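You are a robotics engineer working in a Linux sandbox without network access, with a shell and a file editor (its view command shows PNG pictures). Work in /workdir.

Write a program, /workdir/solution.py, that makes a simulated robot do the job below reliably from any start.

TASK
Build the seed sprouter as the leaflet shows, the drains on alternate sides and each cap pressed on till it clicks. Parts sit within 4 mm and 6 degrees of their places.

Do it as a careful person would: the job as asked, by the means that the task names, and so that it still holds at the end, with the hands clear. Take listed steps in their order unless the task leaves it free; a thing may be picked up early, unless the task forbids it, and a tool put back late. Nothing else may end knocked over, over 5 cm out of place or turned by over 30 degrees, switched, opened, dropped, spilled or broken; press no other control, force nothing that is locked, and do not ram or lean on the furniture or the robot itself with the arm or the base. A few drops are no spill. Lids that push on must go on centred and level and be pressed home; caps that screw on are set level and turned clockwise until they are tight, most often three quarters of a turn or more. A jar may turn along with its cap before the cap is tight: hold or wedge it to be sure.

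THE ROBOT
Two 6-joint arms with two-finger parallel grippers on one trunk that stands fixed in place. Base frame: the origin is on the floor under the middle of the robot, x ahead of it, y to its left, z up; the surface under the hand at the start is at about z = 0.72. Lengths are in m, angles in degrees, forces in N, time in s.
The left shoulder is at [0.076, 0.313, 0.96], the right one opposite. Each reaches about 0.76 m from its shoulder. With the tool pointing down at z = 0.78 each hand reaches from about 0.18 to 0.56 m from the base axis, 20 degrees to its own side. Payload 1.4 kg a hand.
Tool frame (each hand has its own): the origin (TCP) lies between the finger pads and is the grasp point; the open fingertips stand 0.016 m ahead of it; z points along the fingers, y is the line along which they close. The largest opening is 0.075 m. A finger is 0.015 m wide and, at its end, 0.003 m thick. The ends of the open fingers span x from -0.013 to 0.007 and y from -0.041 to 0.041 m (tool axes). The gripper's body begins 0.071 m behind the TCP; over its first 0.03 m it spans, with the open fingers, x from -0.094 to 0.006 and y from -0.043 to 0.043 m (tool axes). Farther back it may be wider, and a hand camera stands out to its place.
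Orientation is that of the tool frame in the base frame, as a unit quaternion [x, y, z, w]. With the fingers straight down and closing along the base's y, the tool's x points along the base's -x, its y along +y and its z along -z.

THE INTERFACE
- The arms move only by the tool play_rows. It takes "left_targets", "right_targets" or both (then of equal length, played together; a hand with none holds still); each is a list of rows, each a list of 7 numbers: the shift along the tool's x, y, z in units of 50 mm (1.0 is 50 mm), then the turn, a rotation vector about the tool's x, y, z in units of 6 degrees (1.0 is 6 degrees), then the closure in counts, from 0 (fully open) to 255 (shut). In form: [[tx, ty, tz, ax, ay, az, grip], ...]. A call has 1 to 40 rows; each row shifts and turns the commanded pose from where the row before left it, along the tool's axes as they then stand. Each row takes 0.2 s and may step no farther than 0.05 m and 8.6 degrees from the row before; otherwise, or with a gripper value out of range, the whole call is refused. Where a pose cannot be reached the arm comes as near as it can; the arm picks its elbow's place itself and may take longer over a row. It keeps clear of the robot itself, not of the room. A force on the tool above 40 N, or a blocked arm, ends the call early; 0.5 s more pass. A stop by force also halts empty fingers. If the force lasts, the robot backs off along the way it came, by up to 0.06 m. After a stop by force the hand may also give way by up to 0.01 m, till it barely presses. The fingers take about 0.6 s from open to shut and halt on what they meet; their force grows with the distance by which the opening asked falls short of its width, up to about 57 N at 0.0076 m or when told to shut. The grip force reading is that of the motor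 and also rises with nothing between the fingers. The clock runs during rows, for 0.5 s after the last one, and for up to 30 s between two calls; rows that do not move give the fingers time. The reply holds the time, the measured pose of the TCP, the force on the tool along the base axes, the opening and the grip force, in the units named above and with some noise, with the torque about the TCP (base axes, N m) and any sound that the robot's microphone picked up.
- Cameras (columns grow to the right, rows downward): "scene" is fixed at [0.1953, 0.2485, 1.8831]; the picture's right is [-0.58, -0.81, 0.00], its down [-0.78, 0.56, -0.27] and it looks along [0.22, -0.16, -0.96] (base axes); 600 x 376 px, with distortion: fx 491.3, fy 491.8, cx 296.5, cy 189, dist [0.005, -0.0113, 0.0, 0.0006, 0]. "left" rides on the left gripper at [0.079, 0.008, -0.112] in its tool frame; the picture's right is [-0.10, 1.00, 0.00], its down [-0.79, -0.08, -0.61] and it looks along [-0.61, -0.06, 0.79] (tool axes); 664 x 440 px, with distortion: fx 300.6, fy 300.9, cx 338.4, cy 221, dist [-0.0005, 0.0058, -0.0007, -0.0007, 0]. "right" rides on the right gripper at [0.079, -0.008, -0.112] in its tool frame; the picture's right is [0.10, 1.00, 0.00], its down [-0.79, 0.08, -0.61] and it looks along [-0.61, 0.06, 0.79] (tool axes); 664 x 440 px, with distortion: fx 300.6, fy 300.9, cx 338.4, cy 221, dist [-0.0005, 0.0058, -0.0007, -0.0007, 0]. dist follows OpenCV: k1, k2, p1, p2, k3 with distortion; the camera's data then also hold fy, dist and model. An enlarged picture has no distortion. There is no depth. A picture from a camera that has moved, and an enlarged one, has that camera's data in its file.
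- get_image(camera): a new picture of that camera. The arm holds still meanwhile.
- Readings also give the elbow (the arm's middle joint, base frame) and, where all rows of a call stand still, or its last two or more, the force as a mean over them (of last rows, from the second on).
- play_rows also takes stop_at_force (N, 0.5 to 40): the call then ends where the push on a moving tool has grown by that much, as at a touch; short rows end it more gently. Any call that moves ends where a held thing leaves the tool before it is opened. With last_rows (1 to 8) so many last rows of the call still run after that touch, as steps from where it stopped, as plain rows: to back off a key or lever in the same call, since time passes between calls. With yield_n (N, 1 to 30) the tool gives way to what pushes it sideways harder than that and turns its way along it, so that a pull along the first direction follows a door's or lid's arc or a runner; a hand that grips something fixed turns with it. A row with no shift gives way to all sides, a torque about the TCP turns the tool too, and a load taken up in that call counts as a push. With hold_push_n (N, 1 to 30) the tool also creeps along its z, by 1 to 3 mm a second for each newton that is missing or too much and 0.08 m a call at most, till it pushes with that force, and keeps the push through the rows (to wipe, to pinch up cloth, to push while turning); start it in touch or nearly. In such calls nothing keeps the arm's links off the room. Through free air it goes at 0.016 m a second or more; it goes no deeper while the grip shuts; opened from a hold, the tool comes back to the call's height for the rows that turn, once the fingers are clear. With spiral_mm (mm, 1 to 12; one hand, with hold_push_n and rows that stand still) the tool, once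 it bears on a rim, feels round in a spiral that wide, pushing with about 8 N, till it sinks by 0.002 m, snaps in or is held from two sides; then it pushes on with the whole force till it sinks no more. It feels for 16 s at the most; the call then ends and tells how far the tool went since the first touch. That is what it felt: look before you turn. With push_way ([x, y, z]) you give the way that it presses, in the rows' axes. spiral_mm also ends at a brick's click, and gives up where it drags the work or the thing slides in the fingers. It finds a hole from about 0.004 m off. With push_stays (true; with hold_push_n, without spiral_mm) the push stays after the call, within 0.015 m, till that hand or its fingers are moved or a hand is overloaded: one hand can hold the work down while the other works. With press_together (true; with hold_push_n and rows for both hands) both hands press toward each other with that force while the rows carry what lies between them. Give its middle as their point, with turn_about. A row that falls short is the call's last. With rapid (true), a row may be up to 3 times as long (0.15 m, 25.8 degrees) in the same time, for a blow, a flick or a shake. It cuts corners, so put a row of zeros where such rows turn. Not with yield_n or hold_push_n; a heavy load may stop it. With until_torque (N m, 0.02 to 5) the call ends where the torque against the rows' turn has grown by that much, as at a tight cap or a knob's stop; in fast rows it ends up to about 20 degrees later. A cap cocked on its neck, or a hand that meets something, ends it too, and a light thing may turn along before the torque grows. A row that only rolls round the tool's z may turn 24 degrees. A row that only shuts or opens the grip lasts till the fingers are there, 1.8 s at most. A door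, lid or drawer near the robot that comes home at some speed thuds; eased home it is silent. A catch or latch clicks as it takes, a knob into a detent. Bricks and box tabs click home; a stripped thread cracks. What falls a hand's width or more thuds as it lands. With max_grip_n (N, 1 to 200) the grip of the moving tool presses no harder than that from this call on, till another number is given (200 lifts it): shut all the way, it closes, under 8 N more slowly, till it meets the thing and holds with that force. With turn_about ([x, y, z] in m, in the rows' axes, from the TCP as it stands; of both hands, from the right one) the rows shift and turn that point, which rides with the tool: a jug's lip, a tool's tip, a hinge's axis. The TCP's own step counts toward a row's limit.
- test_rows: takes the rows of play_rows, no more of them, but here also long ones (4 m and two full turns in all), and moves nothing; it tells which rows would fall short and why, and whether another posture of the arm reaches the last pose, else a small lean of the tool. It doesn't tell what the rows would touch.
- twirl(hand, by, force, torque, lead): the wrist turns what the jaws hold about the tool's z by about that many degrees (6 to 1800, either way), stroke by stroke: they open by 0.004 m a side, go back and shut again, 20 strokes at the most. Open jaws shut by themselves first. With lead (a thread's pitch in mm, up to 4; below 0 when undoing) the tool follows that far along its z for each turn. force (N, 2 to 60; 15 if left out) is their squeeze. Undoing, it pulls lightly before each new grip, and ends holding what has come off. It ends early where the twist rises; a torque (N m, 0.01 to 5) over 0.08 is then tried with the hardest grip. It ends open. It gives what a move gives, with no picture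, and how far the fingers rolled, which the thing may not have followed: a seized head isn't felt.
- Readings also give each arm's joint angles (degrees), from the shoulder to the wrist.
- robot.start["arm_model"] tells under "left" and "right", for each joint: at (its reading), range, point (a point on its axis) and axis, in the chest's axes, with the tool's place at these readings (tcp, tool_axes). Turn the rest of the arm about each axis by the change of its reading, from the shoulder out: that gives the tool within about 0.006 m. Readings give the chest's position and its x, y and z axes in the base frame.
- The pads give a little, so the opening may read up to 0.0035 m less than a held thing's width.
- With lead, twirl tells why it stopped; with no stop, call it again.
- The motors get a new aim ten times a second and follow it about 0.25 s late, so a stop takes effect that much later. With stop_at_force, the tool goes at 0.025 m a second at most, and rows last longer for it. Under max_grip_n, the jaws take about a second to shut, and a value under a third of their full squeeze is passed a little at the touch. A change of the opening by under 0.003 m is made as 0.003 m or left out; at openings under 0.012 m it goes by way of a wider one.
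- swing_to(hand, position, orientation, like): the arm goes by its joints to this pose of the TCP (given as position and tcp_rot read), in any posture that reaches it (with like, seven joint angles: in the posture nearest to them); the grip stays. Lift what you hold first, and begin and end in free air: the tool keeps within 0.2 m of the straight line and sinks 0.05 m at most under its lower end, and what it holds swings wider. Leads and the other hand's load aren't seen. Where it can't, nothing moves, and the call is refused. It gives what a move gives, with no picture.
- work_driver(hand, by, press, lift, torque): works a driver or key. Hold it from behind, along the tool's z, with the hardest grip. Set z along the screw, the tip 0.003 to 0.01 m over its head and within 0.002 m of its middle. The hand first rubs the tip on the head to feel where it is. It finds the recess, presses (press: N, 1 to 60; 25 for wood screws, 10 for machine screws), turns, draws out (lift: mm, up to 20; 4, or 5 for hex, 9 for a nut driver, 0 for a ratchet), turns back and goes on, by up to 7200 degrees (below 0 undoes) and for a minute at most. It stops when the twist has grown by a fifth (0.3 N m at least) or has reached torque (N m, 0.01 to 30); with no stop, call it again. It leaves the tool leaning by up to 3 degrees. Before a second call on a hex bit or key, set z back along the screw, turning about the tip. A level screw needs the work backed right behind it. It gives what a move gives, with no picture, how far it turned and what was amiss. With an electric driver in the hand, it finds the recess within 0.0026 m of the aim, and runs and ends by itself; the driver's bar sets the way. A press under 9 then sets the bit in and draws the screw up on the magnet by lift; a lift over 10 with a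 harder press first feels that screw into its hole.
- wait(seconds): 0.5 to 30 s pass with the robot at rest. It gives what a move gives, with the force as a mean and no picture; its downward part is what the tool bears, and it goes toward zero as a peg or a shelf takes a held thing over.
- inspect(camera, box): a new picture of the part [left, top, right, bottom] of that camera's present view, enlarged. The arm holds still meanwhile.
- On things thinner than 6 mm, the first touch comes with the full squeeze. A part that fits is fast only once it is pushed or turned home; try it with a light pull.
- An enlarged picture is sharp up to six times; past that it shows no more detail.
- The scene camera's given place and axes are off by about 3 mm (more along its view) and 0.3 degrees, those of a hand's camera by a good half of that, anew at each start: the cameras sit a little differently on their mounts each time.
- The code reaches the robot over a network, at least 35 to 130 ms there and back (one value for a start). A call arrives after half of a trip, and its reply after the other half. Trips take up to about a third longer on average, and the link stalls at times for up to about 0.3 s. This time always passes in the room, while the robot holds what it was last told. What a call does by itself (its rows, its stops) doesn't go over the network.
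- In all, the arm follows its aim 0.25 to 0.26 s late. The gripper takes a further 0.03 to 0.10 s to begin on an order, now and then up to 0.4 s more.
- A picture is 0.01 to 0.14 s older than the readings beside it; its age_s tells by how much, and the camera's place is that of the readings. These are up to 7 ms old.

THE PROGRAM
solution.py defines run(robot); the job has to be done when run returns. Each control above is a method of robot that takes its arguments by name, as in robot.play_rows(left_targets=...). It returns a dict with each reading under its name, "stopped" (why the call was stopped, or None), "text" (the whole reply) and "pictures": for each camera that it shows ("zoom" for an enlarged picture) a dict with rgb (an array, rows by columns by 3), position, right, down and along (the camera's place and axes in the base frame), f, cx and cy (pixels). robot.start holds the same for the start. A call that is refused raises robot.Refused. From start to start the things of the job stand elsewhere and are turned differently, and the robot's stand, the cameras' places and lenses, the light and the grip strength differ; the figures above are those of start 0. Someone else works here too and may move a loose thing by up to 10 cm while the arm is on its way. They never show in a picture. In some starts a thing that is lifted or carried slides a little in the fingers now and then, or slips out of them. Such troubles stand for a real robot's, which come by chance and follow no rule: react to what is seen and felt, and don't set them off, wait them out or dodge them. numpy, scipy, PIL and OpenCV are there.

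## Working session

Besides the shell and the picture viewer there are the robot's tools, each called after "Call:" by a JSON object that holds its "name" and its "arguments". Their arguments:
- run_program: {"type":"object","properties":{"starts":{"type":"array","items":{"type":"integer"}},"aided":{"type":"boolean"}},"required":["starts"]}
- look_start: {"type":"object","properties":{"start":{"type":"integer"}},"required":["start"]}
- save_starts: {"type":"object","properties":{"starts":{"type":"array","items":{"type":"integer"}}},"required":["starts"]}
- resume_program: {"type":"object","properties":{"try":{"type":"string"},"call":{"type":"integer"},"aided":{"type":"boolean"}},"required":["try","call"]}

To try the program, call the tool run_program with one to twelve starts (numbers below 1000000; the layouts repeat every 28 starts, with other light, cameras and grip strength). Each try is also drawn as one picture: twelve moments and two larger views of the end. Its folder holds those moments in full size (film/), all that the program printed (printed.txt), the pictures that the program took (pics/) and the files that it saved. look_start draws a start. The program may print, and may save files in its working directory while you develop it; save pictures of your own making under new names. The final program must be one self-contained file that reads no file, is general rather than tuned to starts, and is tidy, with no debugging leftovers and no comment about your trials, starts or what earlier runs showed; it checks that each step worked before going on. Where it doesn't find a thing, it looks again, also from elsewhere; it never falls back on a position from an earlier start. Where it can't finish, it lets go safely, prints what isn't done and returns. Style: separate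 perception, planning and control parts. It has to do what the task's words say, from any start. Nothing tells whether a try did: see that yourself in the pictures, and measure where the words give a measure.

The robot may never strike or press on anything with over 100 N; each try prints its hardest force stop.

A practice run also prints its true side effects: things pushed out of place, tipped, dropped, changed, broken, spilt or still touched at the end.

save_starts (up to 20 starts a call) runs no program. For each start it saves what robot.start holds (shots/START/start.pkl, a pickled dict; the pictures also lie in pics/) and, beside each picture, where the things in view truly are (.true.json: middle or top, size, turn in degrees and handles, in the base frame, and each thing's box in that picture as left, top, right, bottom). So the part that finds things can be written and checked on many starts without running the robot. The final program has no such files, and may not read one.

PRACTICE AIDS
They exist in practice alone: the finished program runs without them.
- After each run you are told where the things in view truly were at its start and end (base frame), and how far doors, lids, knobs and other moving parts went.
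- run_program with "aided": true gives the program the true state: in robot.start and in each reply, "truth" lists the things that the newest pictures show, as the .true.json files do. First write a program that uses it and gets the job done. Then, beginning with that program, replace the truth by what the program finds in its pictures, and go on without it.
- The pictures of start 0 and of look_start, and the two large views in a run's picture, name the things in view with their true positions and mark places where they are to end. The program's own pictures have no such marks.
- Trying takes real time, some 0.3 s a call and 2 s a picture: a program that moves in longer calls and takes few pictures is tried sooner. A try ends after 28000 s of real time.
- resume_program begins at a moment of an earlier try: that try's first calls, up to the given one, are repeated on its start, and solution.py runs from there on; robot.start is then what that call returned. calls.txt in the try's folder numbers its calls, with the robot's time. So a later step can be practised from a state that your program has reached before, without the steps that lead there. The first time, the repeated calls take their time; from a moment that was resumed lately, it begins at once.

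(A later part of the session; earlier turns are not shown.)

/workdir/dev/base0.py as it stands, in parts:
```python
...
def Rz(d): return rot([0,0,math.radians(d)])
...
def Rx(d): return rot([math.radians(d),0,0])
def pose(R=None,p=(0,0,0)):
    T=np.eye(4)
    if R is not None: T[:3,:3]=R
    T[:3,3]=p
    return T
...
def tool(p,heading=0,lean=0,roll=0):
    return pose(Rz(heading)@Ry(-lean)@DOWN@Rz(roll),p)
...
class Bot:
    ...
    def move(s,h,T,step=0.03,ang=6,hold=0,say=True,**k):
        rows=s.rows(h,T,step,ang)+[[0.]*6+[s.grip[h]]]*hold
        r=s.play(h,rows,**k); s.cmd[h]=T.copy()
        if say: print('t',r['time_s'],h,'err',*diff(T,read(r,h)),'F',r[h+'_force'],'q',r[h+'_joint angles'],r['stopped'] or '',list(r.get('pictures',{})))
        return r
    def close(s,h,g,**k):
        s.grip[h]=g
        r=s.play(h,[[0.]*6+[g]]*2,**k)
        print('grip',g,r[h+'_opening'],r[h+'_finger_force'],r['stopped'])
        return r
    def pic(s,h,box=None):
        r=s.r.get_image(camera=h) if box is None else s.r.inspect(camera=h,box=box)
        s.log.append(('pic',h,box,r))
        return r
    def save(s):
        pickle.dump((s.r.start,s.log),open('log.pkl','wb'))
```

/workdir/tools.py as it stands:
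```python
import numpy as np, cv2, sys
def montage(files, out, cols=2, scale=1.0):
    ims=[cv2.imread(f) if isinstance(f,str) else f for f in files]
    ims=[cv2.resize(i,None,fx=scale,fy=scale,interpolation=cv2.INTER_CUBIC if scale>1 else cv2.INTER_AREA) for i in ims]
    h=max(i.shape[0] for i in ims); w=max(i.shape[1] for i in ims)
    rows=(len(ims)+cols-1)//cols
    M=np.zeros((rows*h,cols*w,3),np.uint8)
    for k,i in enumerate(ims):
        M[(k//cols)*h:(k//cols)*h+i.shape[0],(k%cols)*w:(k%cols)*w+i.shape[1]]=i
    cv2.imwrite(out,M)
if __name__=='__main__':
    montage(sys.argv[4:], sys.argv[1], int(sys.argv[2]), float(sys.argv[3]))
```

```bash
cd /workdir; R=$(ls -d runs/* | tail -1); ls $R $R/pics | head -30; cat $R/printed.txt
```

```text
runs/004_start0:
calls.txt
film
film.png
log.pkl
pics
printed.txt
solution.py

runs/004_start0/pics:
000_left.json
000_left.png
000_right.json
000_right.png
000_scene.json
000_scene.png
002_left.json
002_left.png
007_left.json
007_left.png
064_left.json
064_left.png
066_left.json
066_left.png
068_left.json
068_left.png
070_left.json
070_left.png
073_left.json
073_left.png
t 2.2 left err [0.4 0.4 0.2] [-0.11  0.34 -0.34] F [-3.3, 0.6, -0.1] q [-0.1, 14.2, 0.0, 95.4, 70.7, 89.9, -0.4]  []
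time_s: 2.2
left_position: [0.3504, 0.3004, 0.9502]
left_tcp_rot: [0.003, 1.0, -0.001, -0.003]
left_force: [-3.3, 0.6, -0.1]
left_torque: [0.0, 0.04, -0.01]
left_opening: 0.075
left_finger_force: 0.2
left_joint angles: [-0.1, 14.2, 0.0, 95.4, 70.7, 89.9, -0.4]
left_elbow: [0.145, 0.3002, 1.216]
right_position: [0.3206, -0.0949, 0.945]
right_tcp_rot: [-0.001, 1.0, 0.005, 0.002]
right_force: [-0.1, 0.9, 0.9]
right_torque: [0.0, 0.01, 0.02]
right_opening: 0.075
right_finger_force: 0.1
right_joint angles: [33.8, 20.8, 0.0, 87.8, 70.9, 89.6, 33.6]
right_elbow: [0.1549, -0.2369, 1.207]
left joints allow a turn about the tool's z of: [120.0, -120.0]
chest position: [-0.0001, -0.0001, 0.9601]
chest axes: [[1.0, 0.0, 0.0], [0.0, 1.0, 0.0], [0.0, 0.0, 1.0]]
dict_keys(['stopped', 'text', 'taken', 'truth', 'pictures'])
taken
t 3.0 left err [0.4 0.2 0.3] [-0.11  0.34 -0.34] F [-2.5, 0.6, -0.9] q [0.0, 14.2, 0.0, 95.4, 70.7, 89.9, -0.3]  []
t 4.8 left err [0.5 0.2 0.3] [-0.11  0.34 -0.34] F [-1.8, -0.3, -1.2] q [0.0, 14.2, 0.0, 95.4, 70.7, 89.9, -0.3]  []
t 6.6 left err [-0.5 -0.2  0.7] [-0.11 -0.23 -0.34] F [-4.7, 0.3, -0.7] q [3.2, 45.2, 0.0, 71.0, 63.5, 89.9, 2.9]  []
t 7.5 left err [ 0.6 -0.9  0.7] [-0.11 -0.23 -0.34] F [-5.3, 0.6, -0.4] q [3.2, 45.7, 0.0, 70.2, 63.8, 89.9, 2.9]  []
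t 8.2 left err [ 0.8 -0.7  0.8] [-0.11 -0.23 -0.34] F [-3.7, 1.1, 0.4] q [3.2, 46.0, 0.0, 69.7, 64.1, 89.9, 2.9]  []
t 9.0 left err [ 0.8 -1.   0.4] [-0.11 -0.23 -0.34] F [-5.1, 0.7, -0.2] q [3.2, 46.3, 0.0, 69.3, 64.3, 89.9, 2.9]  []
t 9.8 left err [ 1.  -0.2  0.2] [-0.11 -0.23 -0.23] F [-4.4, 0.4, -0.6] q [3.1, 46.6, 0.0, 68.8, 64.5, 89.9, 2.9]  []
t 10.6 left err [ 0.9 -0.3 -0.1] [-0.11 -0.23 -0.23] F [-4.5, -0.3, -0.4] q [3.2, 46.8, 0.0, 68.4, 64.6, 89.9, 2.9]  []
t 11.3 left err [ 0.5 -0.8  0.7] [-0.11 -0.23 -0.34] F [-4.6, 0.5, -0.7] q [3.2, 47.0, 0.0, 67.9, 64.9, 89.9, 2.9]  []
t 12.1 left err [0.5 0.2 0.1] [-0.11 -0.23 -0.11] F [-5.2, 0.1, -0.3] q [3.0, 47.2, 0.0, 67.7, 64.9, 89.9, 2.9]  []
t 12.9 left err [0.7 0.1 0.8] [-0.11 -0.23 -0.23] F [-5.2, 0.4, -0.8] q [3.1, 47.5, 0.0, 67.1, 65.2, 89.9, 2.9]  []
t 13.7 left err [ 0.5  0.1 -0.3] [-0.11  0.   -0.23] F [1.6, -0.1, 0.2] q [3.1, 47.5, 0.0, 67.4, 65.2, 89.9, 2.9]  []
t 14.5 left err [-0.2 -0.3 -1.2] [-0.11  0.34 -0.23] F [4.0, 0.5, -0.6] q [3.2, 47.4, 0.0, 67.7, 65.1, 89.9, 2.9]  []
t 15.2 left err [ 0.  -0.5 -1.6] [-0.11  0.46 -0.23] F [4.8, -0.9, 0.8] q [3.2, 47.4, 0.0, 67.9, 65.1, 89.9, 2.9]  []
t 16.0 left err [-0.7 -0.3 -1.8] [-0.11  0.46 -0.23] F [4.9, -0.2, 0.3] q [3.1, 47.0, 0.0, 68.6, 64.9, 89.9, 2.9]  []
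t 16.8 left err [ 0.2 -0.3 -1.8] [-0.11  0.46 -0.23] F [5.3, -0.3, 0.5] q [3.1, 47.0, 0.0, 68.6, 64.9, 89.9, 2.9]  []
t 17.6 left err [-0.8 -0.7 -1.7] [-0.11  0.57 -0.34] F [4.6, -0.4, 0.7] q [3.2, 46.6, 0.0, 69.3, 64.7, 89.9, 2.9]  []
t 18.4 left err [-0.5  0.  -1.2] [-0.11  0.57 -0.23] F [4.6, 0.1, -0.1] q [3.1, 46.4, 0.0, 69.6, 64.6, 89.9, 2.9]  []
t 19.1 left err [-1.1  0.  -0.8] [-0.11  0.57 -0.23] F [3.9, -0.3, -1.1] q [3.2, 46.0, 0.0, 70.3, 64.3, 89.9, 2.9]  []
t 19.9 left err [-0.9 -0.5 -1.2] [-0.11  0.57 -0.23] F [0.3, 0.2, 0.1] q [3.1, 46.0, 0.0, 70.3, 64.3, 89.9, 2.9]  []
t 20.7 left err [-0.9 -0.6 -1. ] [-0.11  0.46 -0.11] F [3.6, -0.3, -1.1] q [3.0, 46.0, 0.0, 70.3, 64.3, 89.9, 2.9]  []
t 21.5 left err [-1.  -1.  -1.2] [-0.11  0.57  0.  ] F [4.3, 0.0, -0.3] q [2.8, 45.9, 0.0, 70.4, 64.2, 89.9, 2.9]  []
t 22.2 left err [-1.2 -0.8 -1.2] [-0.11  0.57  0.11] F [4.0, -0.1, -0.5] q [2.7, 45.9, 0.0, 70.5, 64.2, 89.9, 2.8]  []
t 23.0 left err [-1.2 -1.2 -1.1] [-0.11  0.46  0.11] F [3.7, -0.5, -1.0] q [2.6, 45.8, 0.0, 70.6, 64.1, 89.9, 2.7]  []
t 23.8 left err [-1.3 -1.4 -1.4] [-0.11  0.57  0.11] F [4.3, -0.7, -1.3] q [2.5, 45.8, 0.0, 70.6, 64.1, 89.9, 2.6]  []
t 24.6 left err [-1.4 -1.5 -2.1] [-0.11  0.46  0.11] F [3.8, 0.2, 0.3] q [2.4, 45.8, 0.0, 70.9, 63.8, 89.9, 2.5]  []
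t 25.4 left err [-1.4 -1.4 -1.8] [-0.11  0.46  0.11] F [4.0, -0.1, -0.8] q [2.3, 45.8, 0.0, 70.9, 63.9, 89.9, 2.4]  []
t 26.1 left err [-1.4 -0.8 -1.9] [-0.11  0.46  0.11] F [0.5, -0.6, -0.6] q [2.3, 45.8, 0.0, 70.8, 63.9, 89.9, 2.4]  []
t 26.9 left err [-1.3 -0.6 -1.8] [-0.11  0.46  0.  ] F [-0.4, -0.3, -1.7] q [2.4, 45.8, 0.0, 70.8, 63.9, 89.9, 2.4]  []
t 27.7 left err [-1.4 -0.4 -1.9] [-0.11  0.57 -0.11] F [-0.9, 1.0, -0.7] q [2.5, 45.8, 0.0, 70.8, 63.9, 89.9, 2.4]  []
t 28.5 left err [-0.9 -0.2 -1.5] [-0.11  0.46 -0.23] F [-1.2, -1.1, -0.6] q [2.7, 45.8, 0.0, 70.7, 63.9, 89.9, 2.5]  []
t 29.3 left err [-1.1 -0.1 -1.3] [-0.11  0.46 -0.34] F [1.5, 0.2, -1.3] q [2.8, 45.8, 0.0, 70.7, 63.9, 89.9, 2.5]  []
t 30.1 left err [-0.8  0.6 -1.3] [-0.11  0.46 -0.34] F [0.2, -0.1, -0.5] q [2.8, 45.8, 0.0, 70.7, 63.9, 89.9, 2.5]  []
t 30.8 left err [-1.   0.5 -1.2] [-0.11  0.46 -0.34] F [0.2, -0.2, -0.3] q [3.0, 45.7, 0.0, 70.7, 63.9, 89.9, 2.6]  []
t 31.6 left err [-0.9  1.  -1.4] [-0.11  0.34 -0.34] F [2.2, 0.8, 0.4] q [3.0, 45.8, 0.0, 70.7, 63.9, 89.9, 2.7]  []
t 32.4 left err [ 0.3  0.2 -1.3] [-0.11  0.11 -0.34] F [0.4, 0.3, -0.7] q [3.1, 45.8, 0.0, 70.4, 63.9, 89.9, 2.8]  []
t 33.2 left err [ 0.5  0.2 -1.7] [-0.11  0.11 -0.34] F [-3.3, -0.5, -1.4] q [3.1, 45.8, 0.0, 70.3, 64.0, 89.9, 2.8]  []
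t 34.0 left err [ 0.9 -0.3 -1.5] [-0.11  0.   -0.34] F [1.9, -0.3, -1.8] q [3.2, 45.7, 0.0, 70.1, 64.3, 89.9, 2.9]  []
t 34.7 left err [ 0.7 -0.1 -1.9] [-0.11  0.11 -0.34] F [-2.2, 0.7, -1.3] q [3.2, 45.7, 0.0, 69.9, 64.5, 89.9, 2.9]  []
t 35.5 left err [ 0.6  0.  -2. ] [-0.11  0.11 -0.34] F [3.7, -0.8, -0.7] q [3.1, 45.6, 0.0, 69.9, 64.5, 89.9, 2.9]  []
t 36.3 left err [ 0.   0.1 -2.2] [-0.11  0.23 -0.23] F [-1.8, 1.1, -1.8] q [3.1, 45.6, 0.0, 69.8, 64.8, 89.9, 2.9]  []
t 37.1 left err [ 0.2  0.2 -2.2] [-0.11  0.23 -0.34] F [0.8, -0.9, -2.0] q [3.1, 45.5, 0.0, 69.7, 65.0, 89.9, 2.9]  []
t 37.9 left err [ 0.   0.1 -2.3] [-0.11  0.23 -0.34] F [0.1, -0.1, -0.3] q [3.2, 45.5, 0.0, 69.5, 65.2, 89.9, 2.9]  []
t 38.6 left err [ 0.1  0.1 -1.2] [-0.11  0.23 -0.34] F [0.1, 0.2, -1.5] q [3.2, 45.5, 0.0, 69.5, 65.2, 89.9, 2.9]  []
t 39.4 left err [ 0.2 -0.1 -0.5] [-0.11  0.23 -0.34] F [0.3, 0.2, -0.6] q [3.2, 45.6, 0.0, 69.5, 65.1, 89.9, 2.9]  []
t 40.2 left err [ 0.3 -0.2  0.3] [-0.11  0.23 -0.34] F [1.1, -0.2, 0.1] q [3.2, 45.6, 0.0, 69.5, 65.1, 89.9, 2.9]  []
t 41.0 left err [ 0.2 -0.3  0.6] [-0.11  0.23 -0.34] F [0.9, 0.3, 1.8] q [3.2, 45.6, 0.0, 69.6, 65.0, 89.9, 2.9]  []
t 41.8 left err [-0.5  0.   0.6] [-0.11  0.34 -0.34] F [2.1, 0.3, -0.1] q [3.1, 45.6, 0.0, 69.9, 64.8, 89.9, 2.9]  []
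t 42.5 left err [-0.9 -0.1  0.1] [-0.11  0.46 -0.34] F [0.9, 0.4, 0.4] q [3.1, 45.6, 0.0, 70.2, 64.6, 89.9, 2.9]  []
t 43.3 left err [-0.9  0.5  0. ] [-0.11  0.34 -0.23] F [0.4, -0.6, 1.5] q [3.1, 45.6, 0.0, 70.4, 64.3, 89.9, 2.9]  []
t 44.1 left err [-0.9  0.5  0.8] [-0.11  0.34 -0.23] F [-2.7, 0.4, -1.2] q [3.1, 45.6, 0.0, 70.4, 64.3, 89.9, 2.9]  []
36.49859261512756
t 45.0 left err [ 0.   0.6 -1.4] [-0.11  0.46 -0.34] F [4.4, 0.3, -0.4] q [3.4, 34.8, 0.0, 89.5, 56.2, 89.9, 3.2]  []
t 46.5 left err [ 1.   0.6 -0.4] [ 0.38 -0.3   0.17] F [-4.7, -0.2, 1.2] q [3.1, 55.3, 0.0, 59.8, 84.6, 89.2, 3.2]  []
t 48.6 left err [-0.4 -0.4 -1.2] [-0.19  0.3  -0.27] F [4.3, 0.9, 0.1] q [4.1, 17.7, 0.0, 114.9, 27.8, 91.1, 3.7]  []
t 49.9 left err [ 0.7  0.7 -1. ] [-0.18  0.45 -0.18] F [2.3, -0.6, -0.3] q [4.8, 13.5, 0.0, 140.9, -8.8, 92.5, 3.9]  []
t 52.9 left err [ 0.7 -0.8  0.6] [-0.37 -0.18  0.1 ] F [-5.3, -0.4, -0.9] q [2.4, 39.4, 0.0, 78.8, 61.6, 89.6, -57.5]  []
t 57.6 left err [-0.2  0.9 -0.7] [-0.02  0.26 -0.25] F [-3.3, 1.5, -0.6] q [4.1, 40.0, 0.0, 78.2, 62.1, 90.0, 63.9]  []
t 60.5 left err [ 1.8  0.  -0.5] [ 0.11 -0.46  0.11] F [2.5, 0.4, 0.2] q [0.0, 3.1, 0.0, 108.3, 68.2, 90.1, 0.1]  []
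t 62.3 left err [ 0.8 -0.7 -0.7] [ 0.06 -0.26  0.35] F [-4.4, 1.5, -1.9] q [16.6, 19.0, 0.0, 77.0, 73.7, 89.5, -3.1]  []
t 64.4 left err [ 0.8 -0.1  1.2] [ 0.15 -0.1  -0.35] F [-0.1, 0.1, 0.0] q [-18.9, 8.2, 0.0, 90.1, 71.6, 90.2, 0.7]  []
t 66.5 left err [0.3 0.8 2. ] [-0.04  0.08  0.23] F [-0.7, -1.2, 0.4] q [-0.1, 28.9, 0.0, 74.5, 56.7, 90.0, 0.2]  []
t 68.5 left err [2.  1.7 1.8] [ 0.12 -0.5   0.04] F [-4.6, 2.6, -0.5] q [26.2, 41.8, 0.0, 69.8, 68.0, 90.3, 1.2]  []
67.71374344825745
grip 64 0.0561 0.0 None
grip 128 0.0369 0.1 None
grip 192 0.0189 0.0 None
grip 230 0.0081 0.1 None
grip 255 0.0 43.8 None
grip 0 0.075 0.1 None
```

```bash
cd /workdir; R=runs/004_start0/pics; ls $R/*.png | xargs -n1 basename | tr '\n' ' '; python3 tools.py tmp/a.png 3 0.9 $(ls $R/*_left.png | sed -n '3,11p');  python3 tools.py tmp/b.png 3 0.9 $(ls $R/*_left.png | sed -n '14,19p')
```

```text
000_left.png 000_right.png 000_scene.png 002_left.png 007_left.png 064_left.png 066_left.png 068_left.png 070_left.png 073_left.png 075_left.png 078_left.png 080_left.png 082_left.png 085_left.png 087_left.png 089_left.png 091_left.png 094_left.png 096_left.png 098_left.png 
```

View /workdir/tmp/a.png

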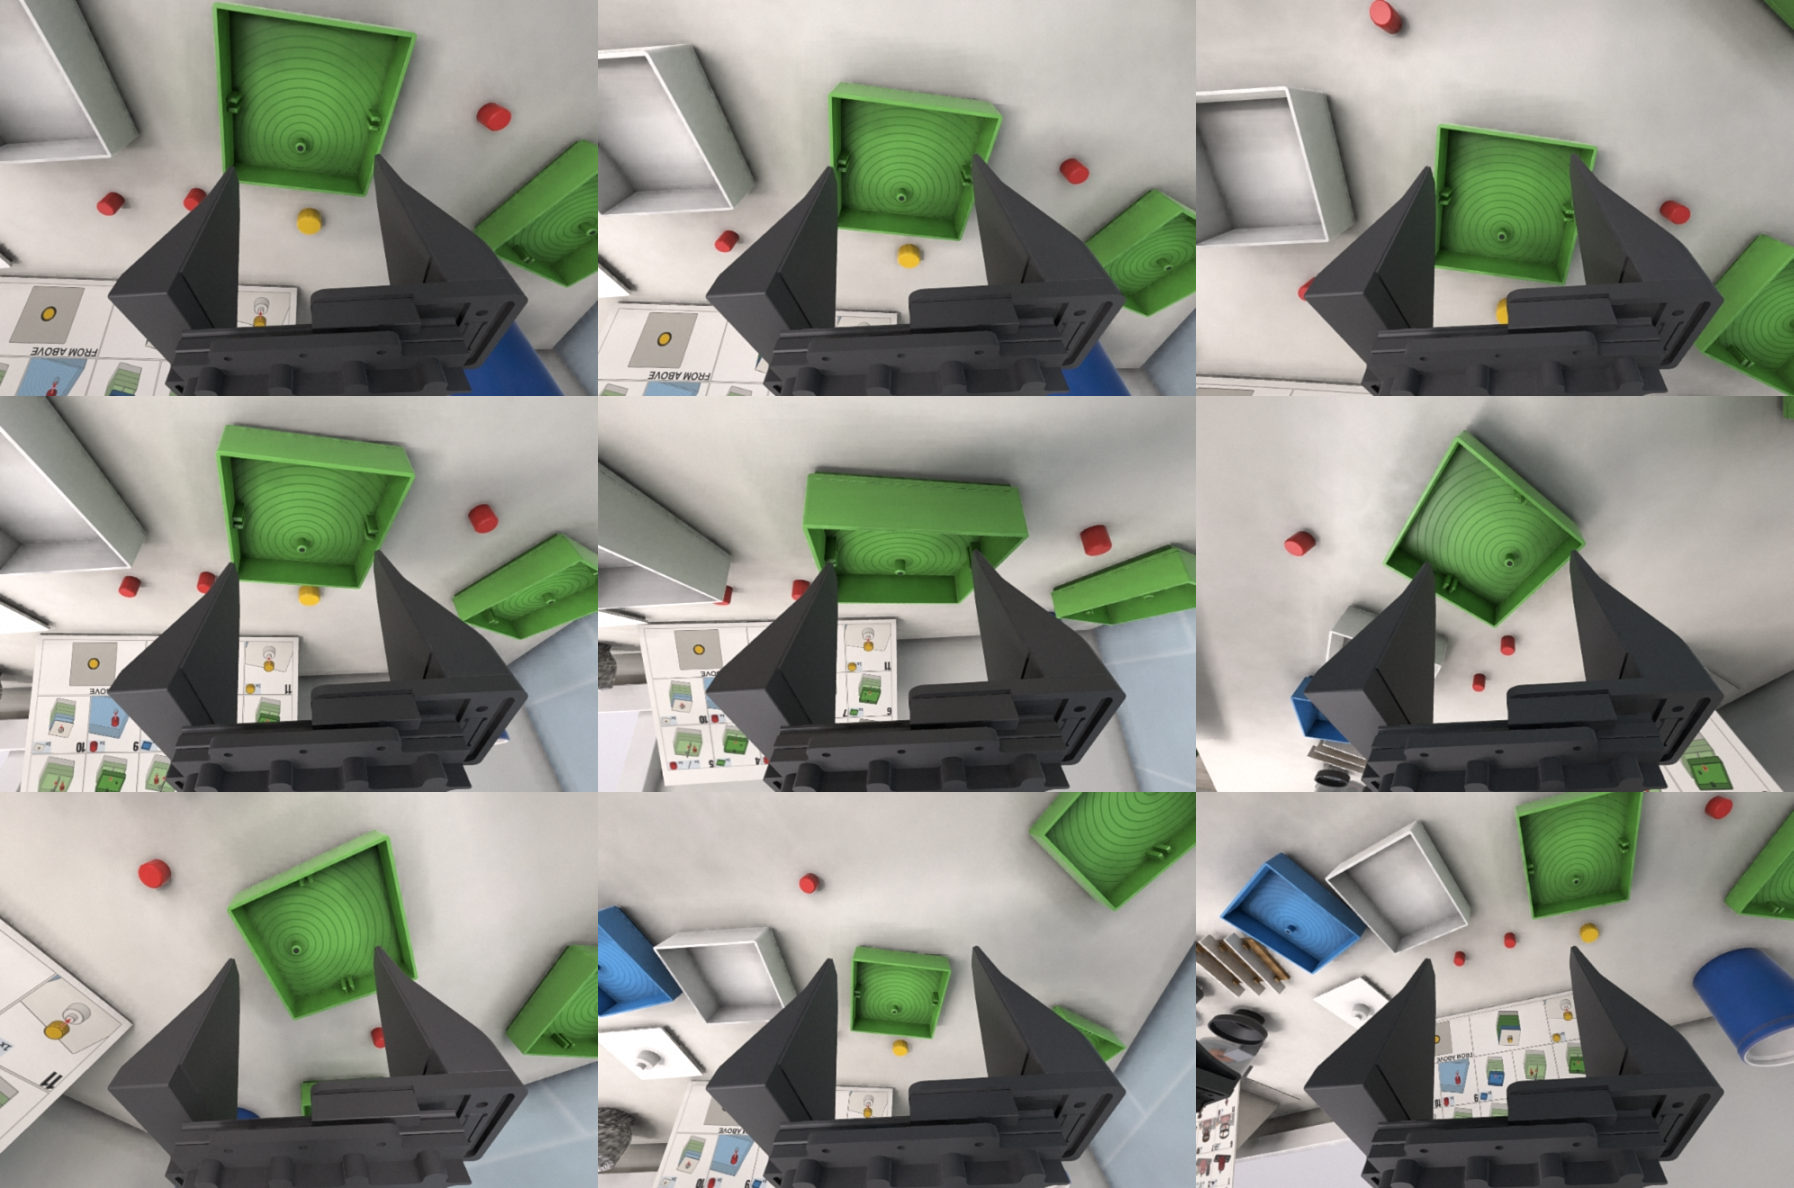

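View /workdir/tmp/b.png

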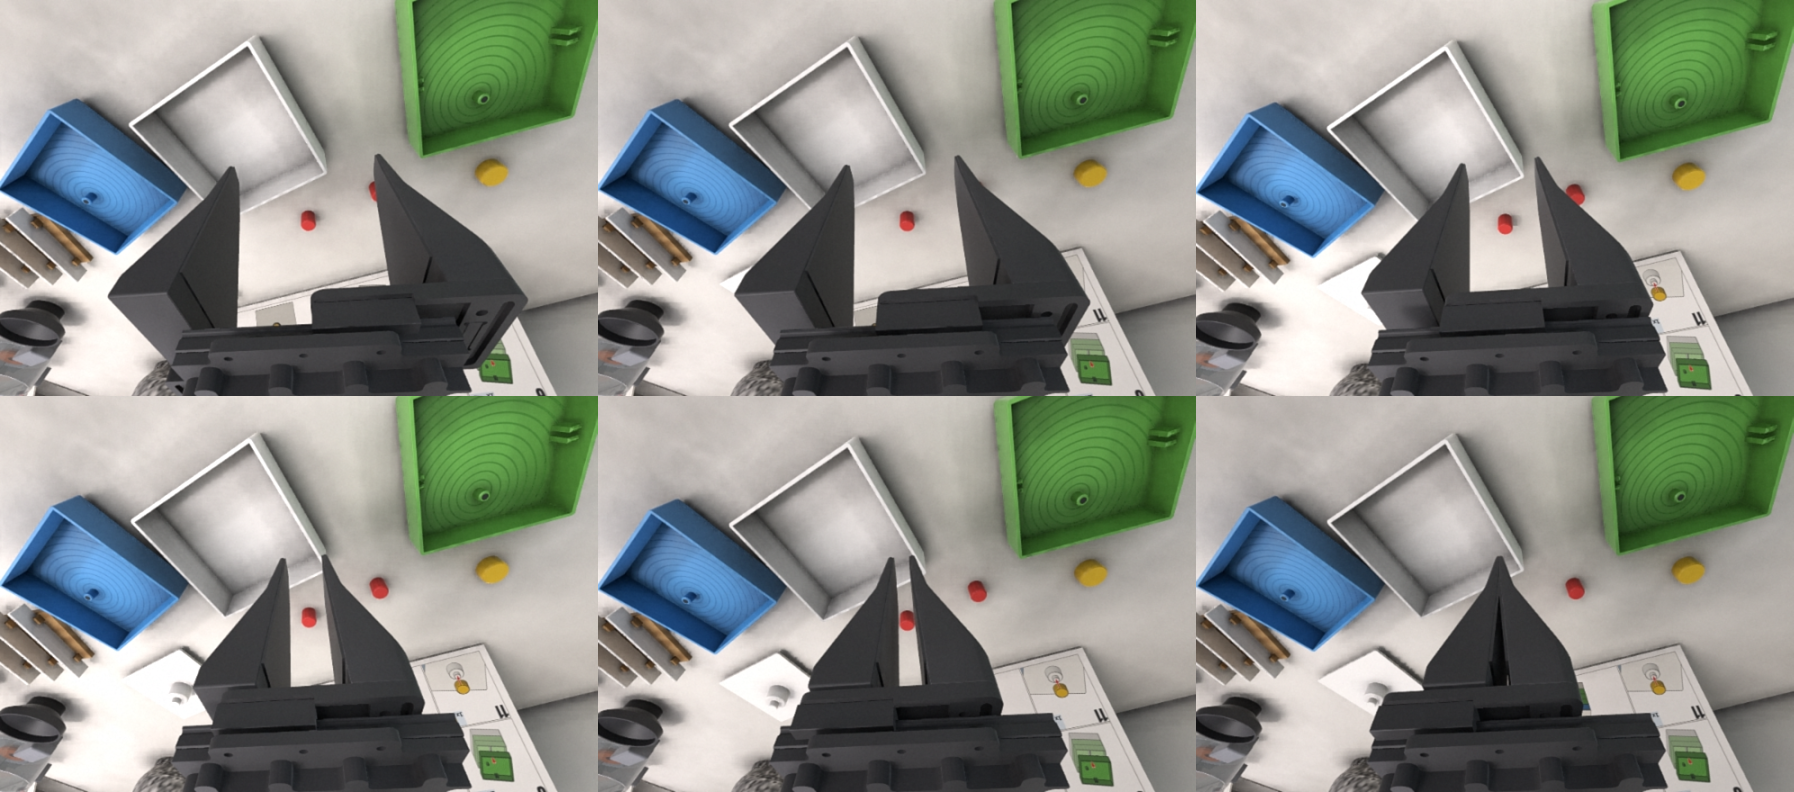

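```bash
cd /workdir/dev && cat > e2.py <<'EOF'
def run(robot):
    b=Bot(robot)
    L,R='left','right'
    # pinch the right-hand wall of the tray at (0.468,0.275,-12)
    c=np.array([0.468,0.275,0])+Rz(-12)@np.array([-0.025,-0.0635,0])
    b.grip[L]=130
    b.move(L,tool([0.42,0.275,0.85],-12))
    b.pic(L); b.pic(L,[220,20,480,230])
    b.move(L,tool(c+[0,0,0.80],-12)); b.pic(L)
    b.move(L,tool(c+[0,0,0.755],-12),step=0.01); b.pic(L)
    b.close(L,255); b.pic(L)
    b.move(L,tool(c+[0,0,0.80],-12),step=0.01); b.pic(L)
    b.move(R,tool([0.30,-0.12,0.95],0,0)); 
    b.move(L,tool([0.44,0.19,0.93],0),step=0.02); b.pic(L)
    for (p,hd,ln,ro) in [([0.42,0.0,0.92],50,35,0),([0.42,0.02,0.91],60,50,0)]:
        b.move(R,tool(p,hd,ln,ro)); r=b.pic(R)
        P=r['pictures'][R]
        for X in ([0.465,0.25,0.915],[0.40,0.19,0.90]):
            d=np.array(X)-P['position']; u=P['cx']+P['f']*(d@P['right'])/(d@P['along']); v=P['cy']+P['f']*(d@P['down'])/(d@P['along'])
            w=120 if X[0]>0.45 else 56
            b.pic(R,[int(u-w),int(v-w*.66),int(u+w),int(v+w*.66)])
        print([t for t in r['truth'] if 'green' in t['name']])
    b.move(L,tool([0.44,0.21,0.97],0)@pose(Rx(30)),step=0.02); b.pic(L)
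    r=b.pic(R); P=r['pictures'][R]
    d=np.array([0.465,0.26,0.97])-P['position']; u=P['cx']+P['f']*(d@P['right'])/(d@P['along']); v=P['cy']+P['f']*(d@P['down'])/(d@P['along']); w=120
    b.pic(R,[int(u-w),int(v-w*.66),int(u+w),int(v+w*.66)])
    b.move(L,tool([0.44,0.21,0.97],0)@pose(Rx(-30)),step=0.02); b.pic(L)
    r=b.pic(R)
    b.pic(R,[int(u-w),int(v-w*.66),int(u+w),int(v+w*.66)])
    b.save()
EOF
cat base0.py e2.py > ../solution.py; cat > /workdir/last.sh <<'EOF'
#!/bin/bash
ls -d /workdir/runs/* | sort | tail -${1:-1}
EOF
chmod +x /workdir/last.sh
```

```text
(no output)
```

Call:
{"name": "run_program", "arguments": {"starts": [0], "aided": true}}

```text
start 0: the program ran to its end; ended at 22 s after 30 calls; force stops 0; side effects: none; picture: runs/005_start0/film.png
truly, at the start (base frame, m): green seed tray middle [0.468, 0.275, 0.741], turned -12.0 degrees; white tray divider middle [0.423, -0.263, 0.739], turned -109.0 degrees; green seed tray middle [0.606, 0.548, 0.741], turned 59.0 degrees; white tray divider middle [0.41, -0.301, 0.739], turned -109.0 degrees; green seed tray middle [0.263, 0.524, 0.741], turned 140.0 degrees; white tray divider middle [0.397, -0.339, 0.739], turned -109.0 degrees; blue water tray middle [0.39, -0.117, 0.741], turned -80.0 degrees; sprouter lid middle [0.588, -0.196, 0.74], turned -88.0 degrees; red siphon cap middle [0.305, 0.185, 0.73], turned 46.0 degrees; red siphon cap middle [0.559, 0.148, 0.73], turned 58.0 degrees; red siphon cap middle [0.49, 0.438, 0.73], turned 102.0 degrees; red siphon cap middle [0.558, 0.054, 0.73], turned -55.0 degrees; yellow vent cap middle [0.6, 0.269, 0.728], turned 163.0 degrees; white drip dish middle [0.422, 0.05, 0.743], turned -90.0 degrees; divider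 holder middle [0.41, -0.301, 0.728], turned -109.0 degrees; froth sieve middle [0.397, -0.45, 0.734], turned -90.0 degrees
truly, at the end (base frame, m): green seed tray middle [0.408, 0.333, 0.741], turned -13.0 degrees; white tray divider middle [0.423, -0.263, 0.739], turned -109.0 degrees; green seed tray middle [0.606, 0.548, 0.741], turned 59.0 degrees; white tray divider middle [0.41, -0.301, 0.739], turned -109.0 degrees; green seed tray middle [0.263, 0.524, 0.741], turned 140.0 degrees; white tray divider middle [0.397, -0.339, 0.739], turned -109.0 degrees; blue water tray middle [0.39, -0.117, 0.741], turned -80.0 degrees; sprouter lid middle [0.588, -0.196, 0.74], turned -88.0 degrees; red siphon cap middle [0.305, 0.185, 0.73], turned 46.0 degrees; red siphon cap middle [0.559, 0.148, 0.73], turned 58.0 degrees; red siphon cap middle [0.49, 0.438, 0.73], turned 102.0 degrees; red siphon cap middle [0.558, 0.054, 0.73], turned -55.0 degrees; yellow vent cap middle [0.6, 0.269, 0.728], turned 163.0 degrees; white drip dish middle [0.422, 0.05, 0.743], turned -90.0 degrees; divider holder middle [0.41, -0.301, 0.728], turned -109.0 degrees; sprouter leaflet middle [0.795, 0.023, 0.853], turned -97.0 degrees
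t 2.8 left err [ 0.7 -1.   0.6] [-0.1   0.13 -0.17] F [-4.8, 0.8, 0.1] q [5.0, 34.4, 0.0, 89.6, 56.2, 89.9, -7.2]  []
t 4.1 left err [-1.4 -0.7  1.2] [-0.2   0.25 -0.17] F [-4.1, 0.6, 0.5] q [12.5, 42.3, 0.0, 88.3, 49.6, 89.8, 0.3]  []
t 5.8 left err [ 0.2 -0.4  1.8] [-0.23  0.02 -0.06] F [0.2, -0.6, 0.7] q [12.4, 47.5, 0.0, 90.3, 42.2, 89.8, 0.3]  []
grip 255 0.0 43.6 None
t 8.8 left err [ 0.4 -0.5 -2. ] [ 0.    0.   -0.17] F [1.8, -0.5, -1.9] q [12.5, 42.9, 0.0, 88.1, 49.0, 90.0, 0.3]  []
t 9.8 right err [-0.4  0.9  1.1] [-0.23  0.23 -0.23] F [2.4, 2.1, 1.0] q [32.5, 14.5, 0.0, 94.8, 71.0, 90.1, 32.8]  []
t 11.8 left err [0.9 0.6 0.1] [-0.23 -0.34 -0.11] F [-4.2, 0.9, -0.8] q [14.4, 38.8, 0.0, 63.9, 77.0, 89.9, 14.3]  []
t 14.7 right err [-0.8 -0.9  0. ] [-0.03 -0.05 -0.27] F [1.5, 0.5, 1.5] q [38.4, 22.8, 0.0, 94.9, 27.8, 83.5, -9.3]  []
[{'name': 'green seed tray', 'centre': [0.408, 0.333, 0.741], 'size': [0.13, 0.13, 0.042], 'yaw': -13.0, 'tilt': 0, 'foot_top_z': [0.72, 0.762]}, {'name': 'green seed tray', 'centre': [0.606, 0.548, 0.741], 'size': [0.13, 0.13, 0.042], 'yaw': 59.0, 'tilt': 0, 'foot_top_z': [0.72, 0.762]}, {'name': 'green seed tray', 'centre': [0.263, 0.524, 0.741], 'size': [0.13, 0.13, 0.042], 'yaw': 140.0, 'tilt': 0, 'foot_top_z': [0.72, 0.762]}]
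t 16.3 right err [-0.2 -0.3 -1.4] [-0.38  0.49 -0.5 ] F [1.8, 2.9, 0.0] q [37.1, 19.5, 0.0, 109.7, 3.7, 73.0, -14.8]  []
[{'name': 'green seed tray', 'centre': [0.408, 0.333, 0.741], 'size': [0.13, 0.13, 0.042], 'yaw': -13.0, 'tilt': 0, 'foot_top_z': [0.72, 0.762]}, {'name': 'green seed tray', 'centre': [0.606, 0.548, 0.741], 'size': [0.13, 0.13, 0.042], 'yaw': 59.0, 'tilt': 0, 'foot_top_z': [0.72, 0.762]}, {'name': 'green seed tray', 'centre': [0.263, 0.524, 0.741], 'size': [0.13, 0.13, 0.042], 'yaw': 140.0, 'tilt': 0, 'foot_top_z': [0.72, 0.762]}]
t 18.1 left err [ 0.8  0.4 -1.7] [ 0.57 -0.24  0.42] F [4.5, 0.5, 1.2] q [1.0, 34.7, 0.0, 66.7, 77.6, 60.6, 1.6]  []
t 21.3 left err [-2.7  1.5 -6.8] [-14.48  -2.11  -0.56] F [-5.1, 2.2, -2.5] q [17.8, 39.9, 0.0, 55.6, 87.1, 105.5, 18.2]  []
```

```bash
cd /workdir; R=$(./last.sh); ls $R/pics/*.png | xargs -n1 basename | tr '\n' ' '; python3 tools.py tmp/a.png 3 0.9 $(ls $R/pics/*.png | sed -n '4,12p');  python3 tools.py tmp/b.png 3 0.9 $(ls $R/pics/*.png | sed -n '13,22p')
```

```text
000_left.png 000_right.png 000_scene.png 002_left.png 003_zoom.png 005_left.png 008_left.png 010_left.png 012_left.png 016_left.png 018_right.png 019_zoom.png 020_zoom.png 022_right.png 023_zoom.png 024_zoom.png 027_left.png 028_right.png 029_zoom.png 031_left.png 032_right.png 033_zoom.png 
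```

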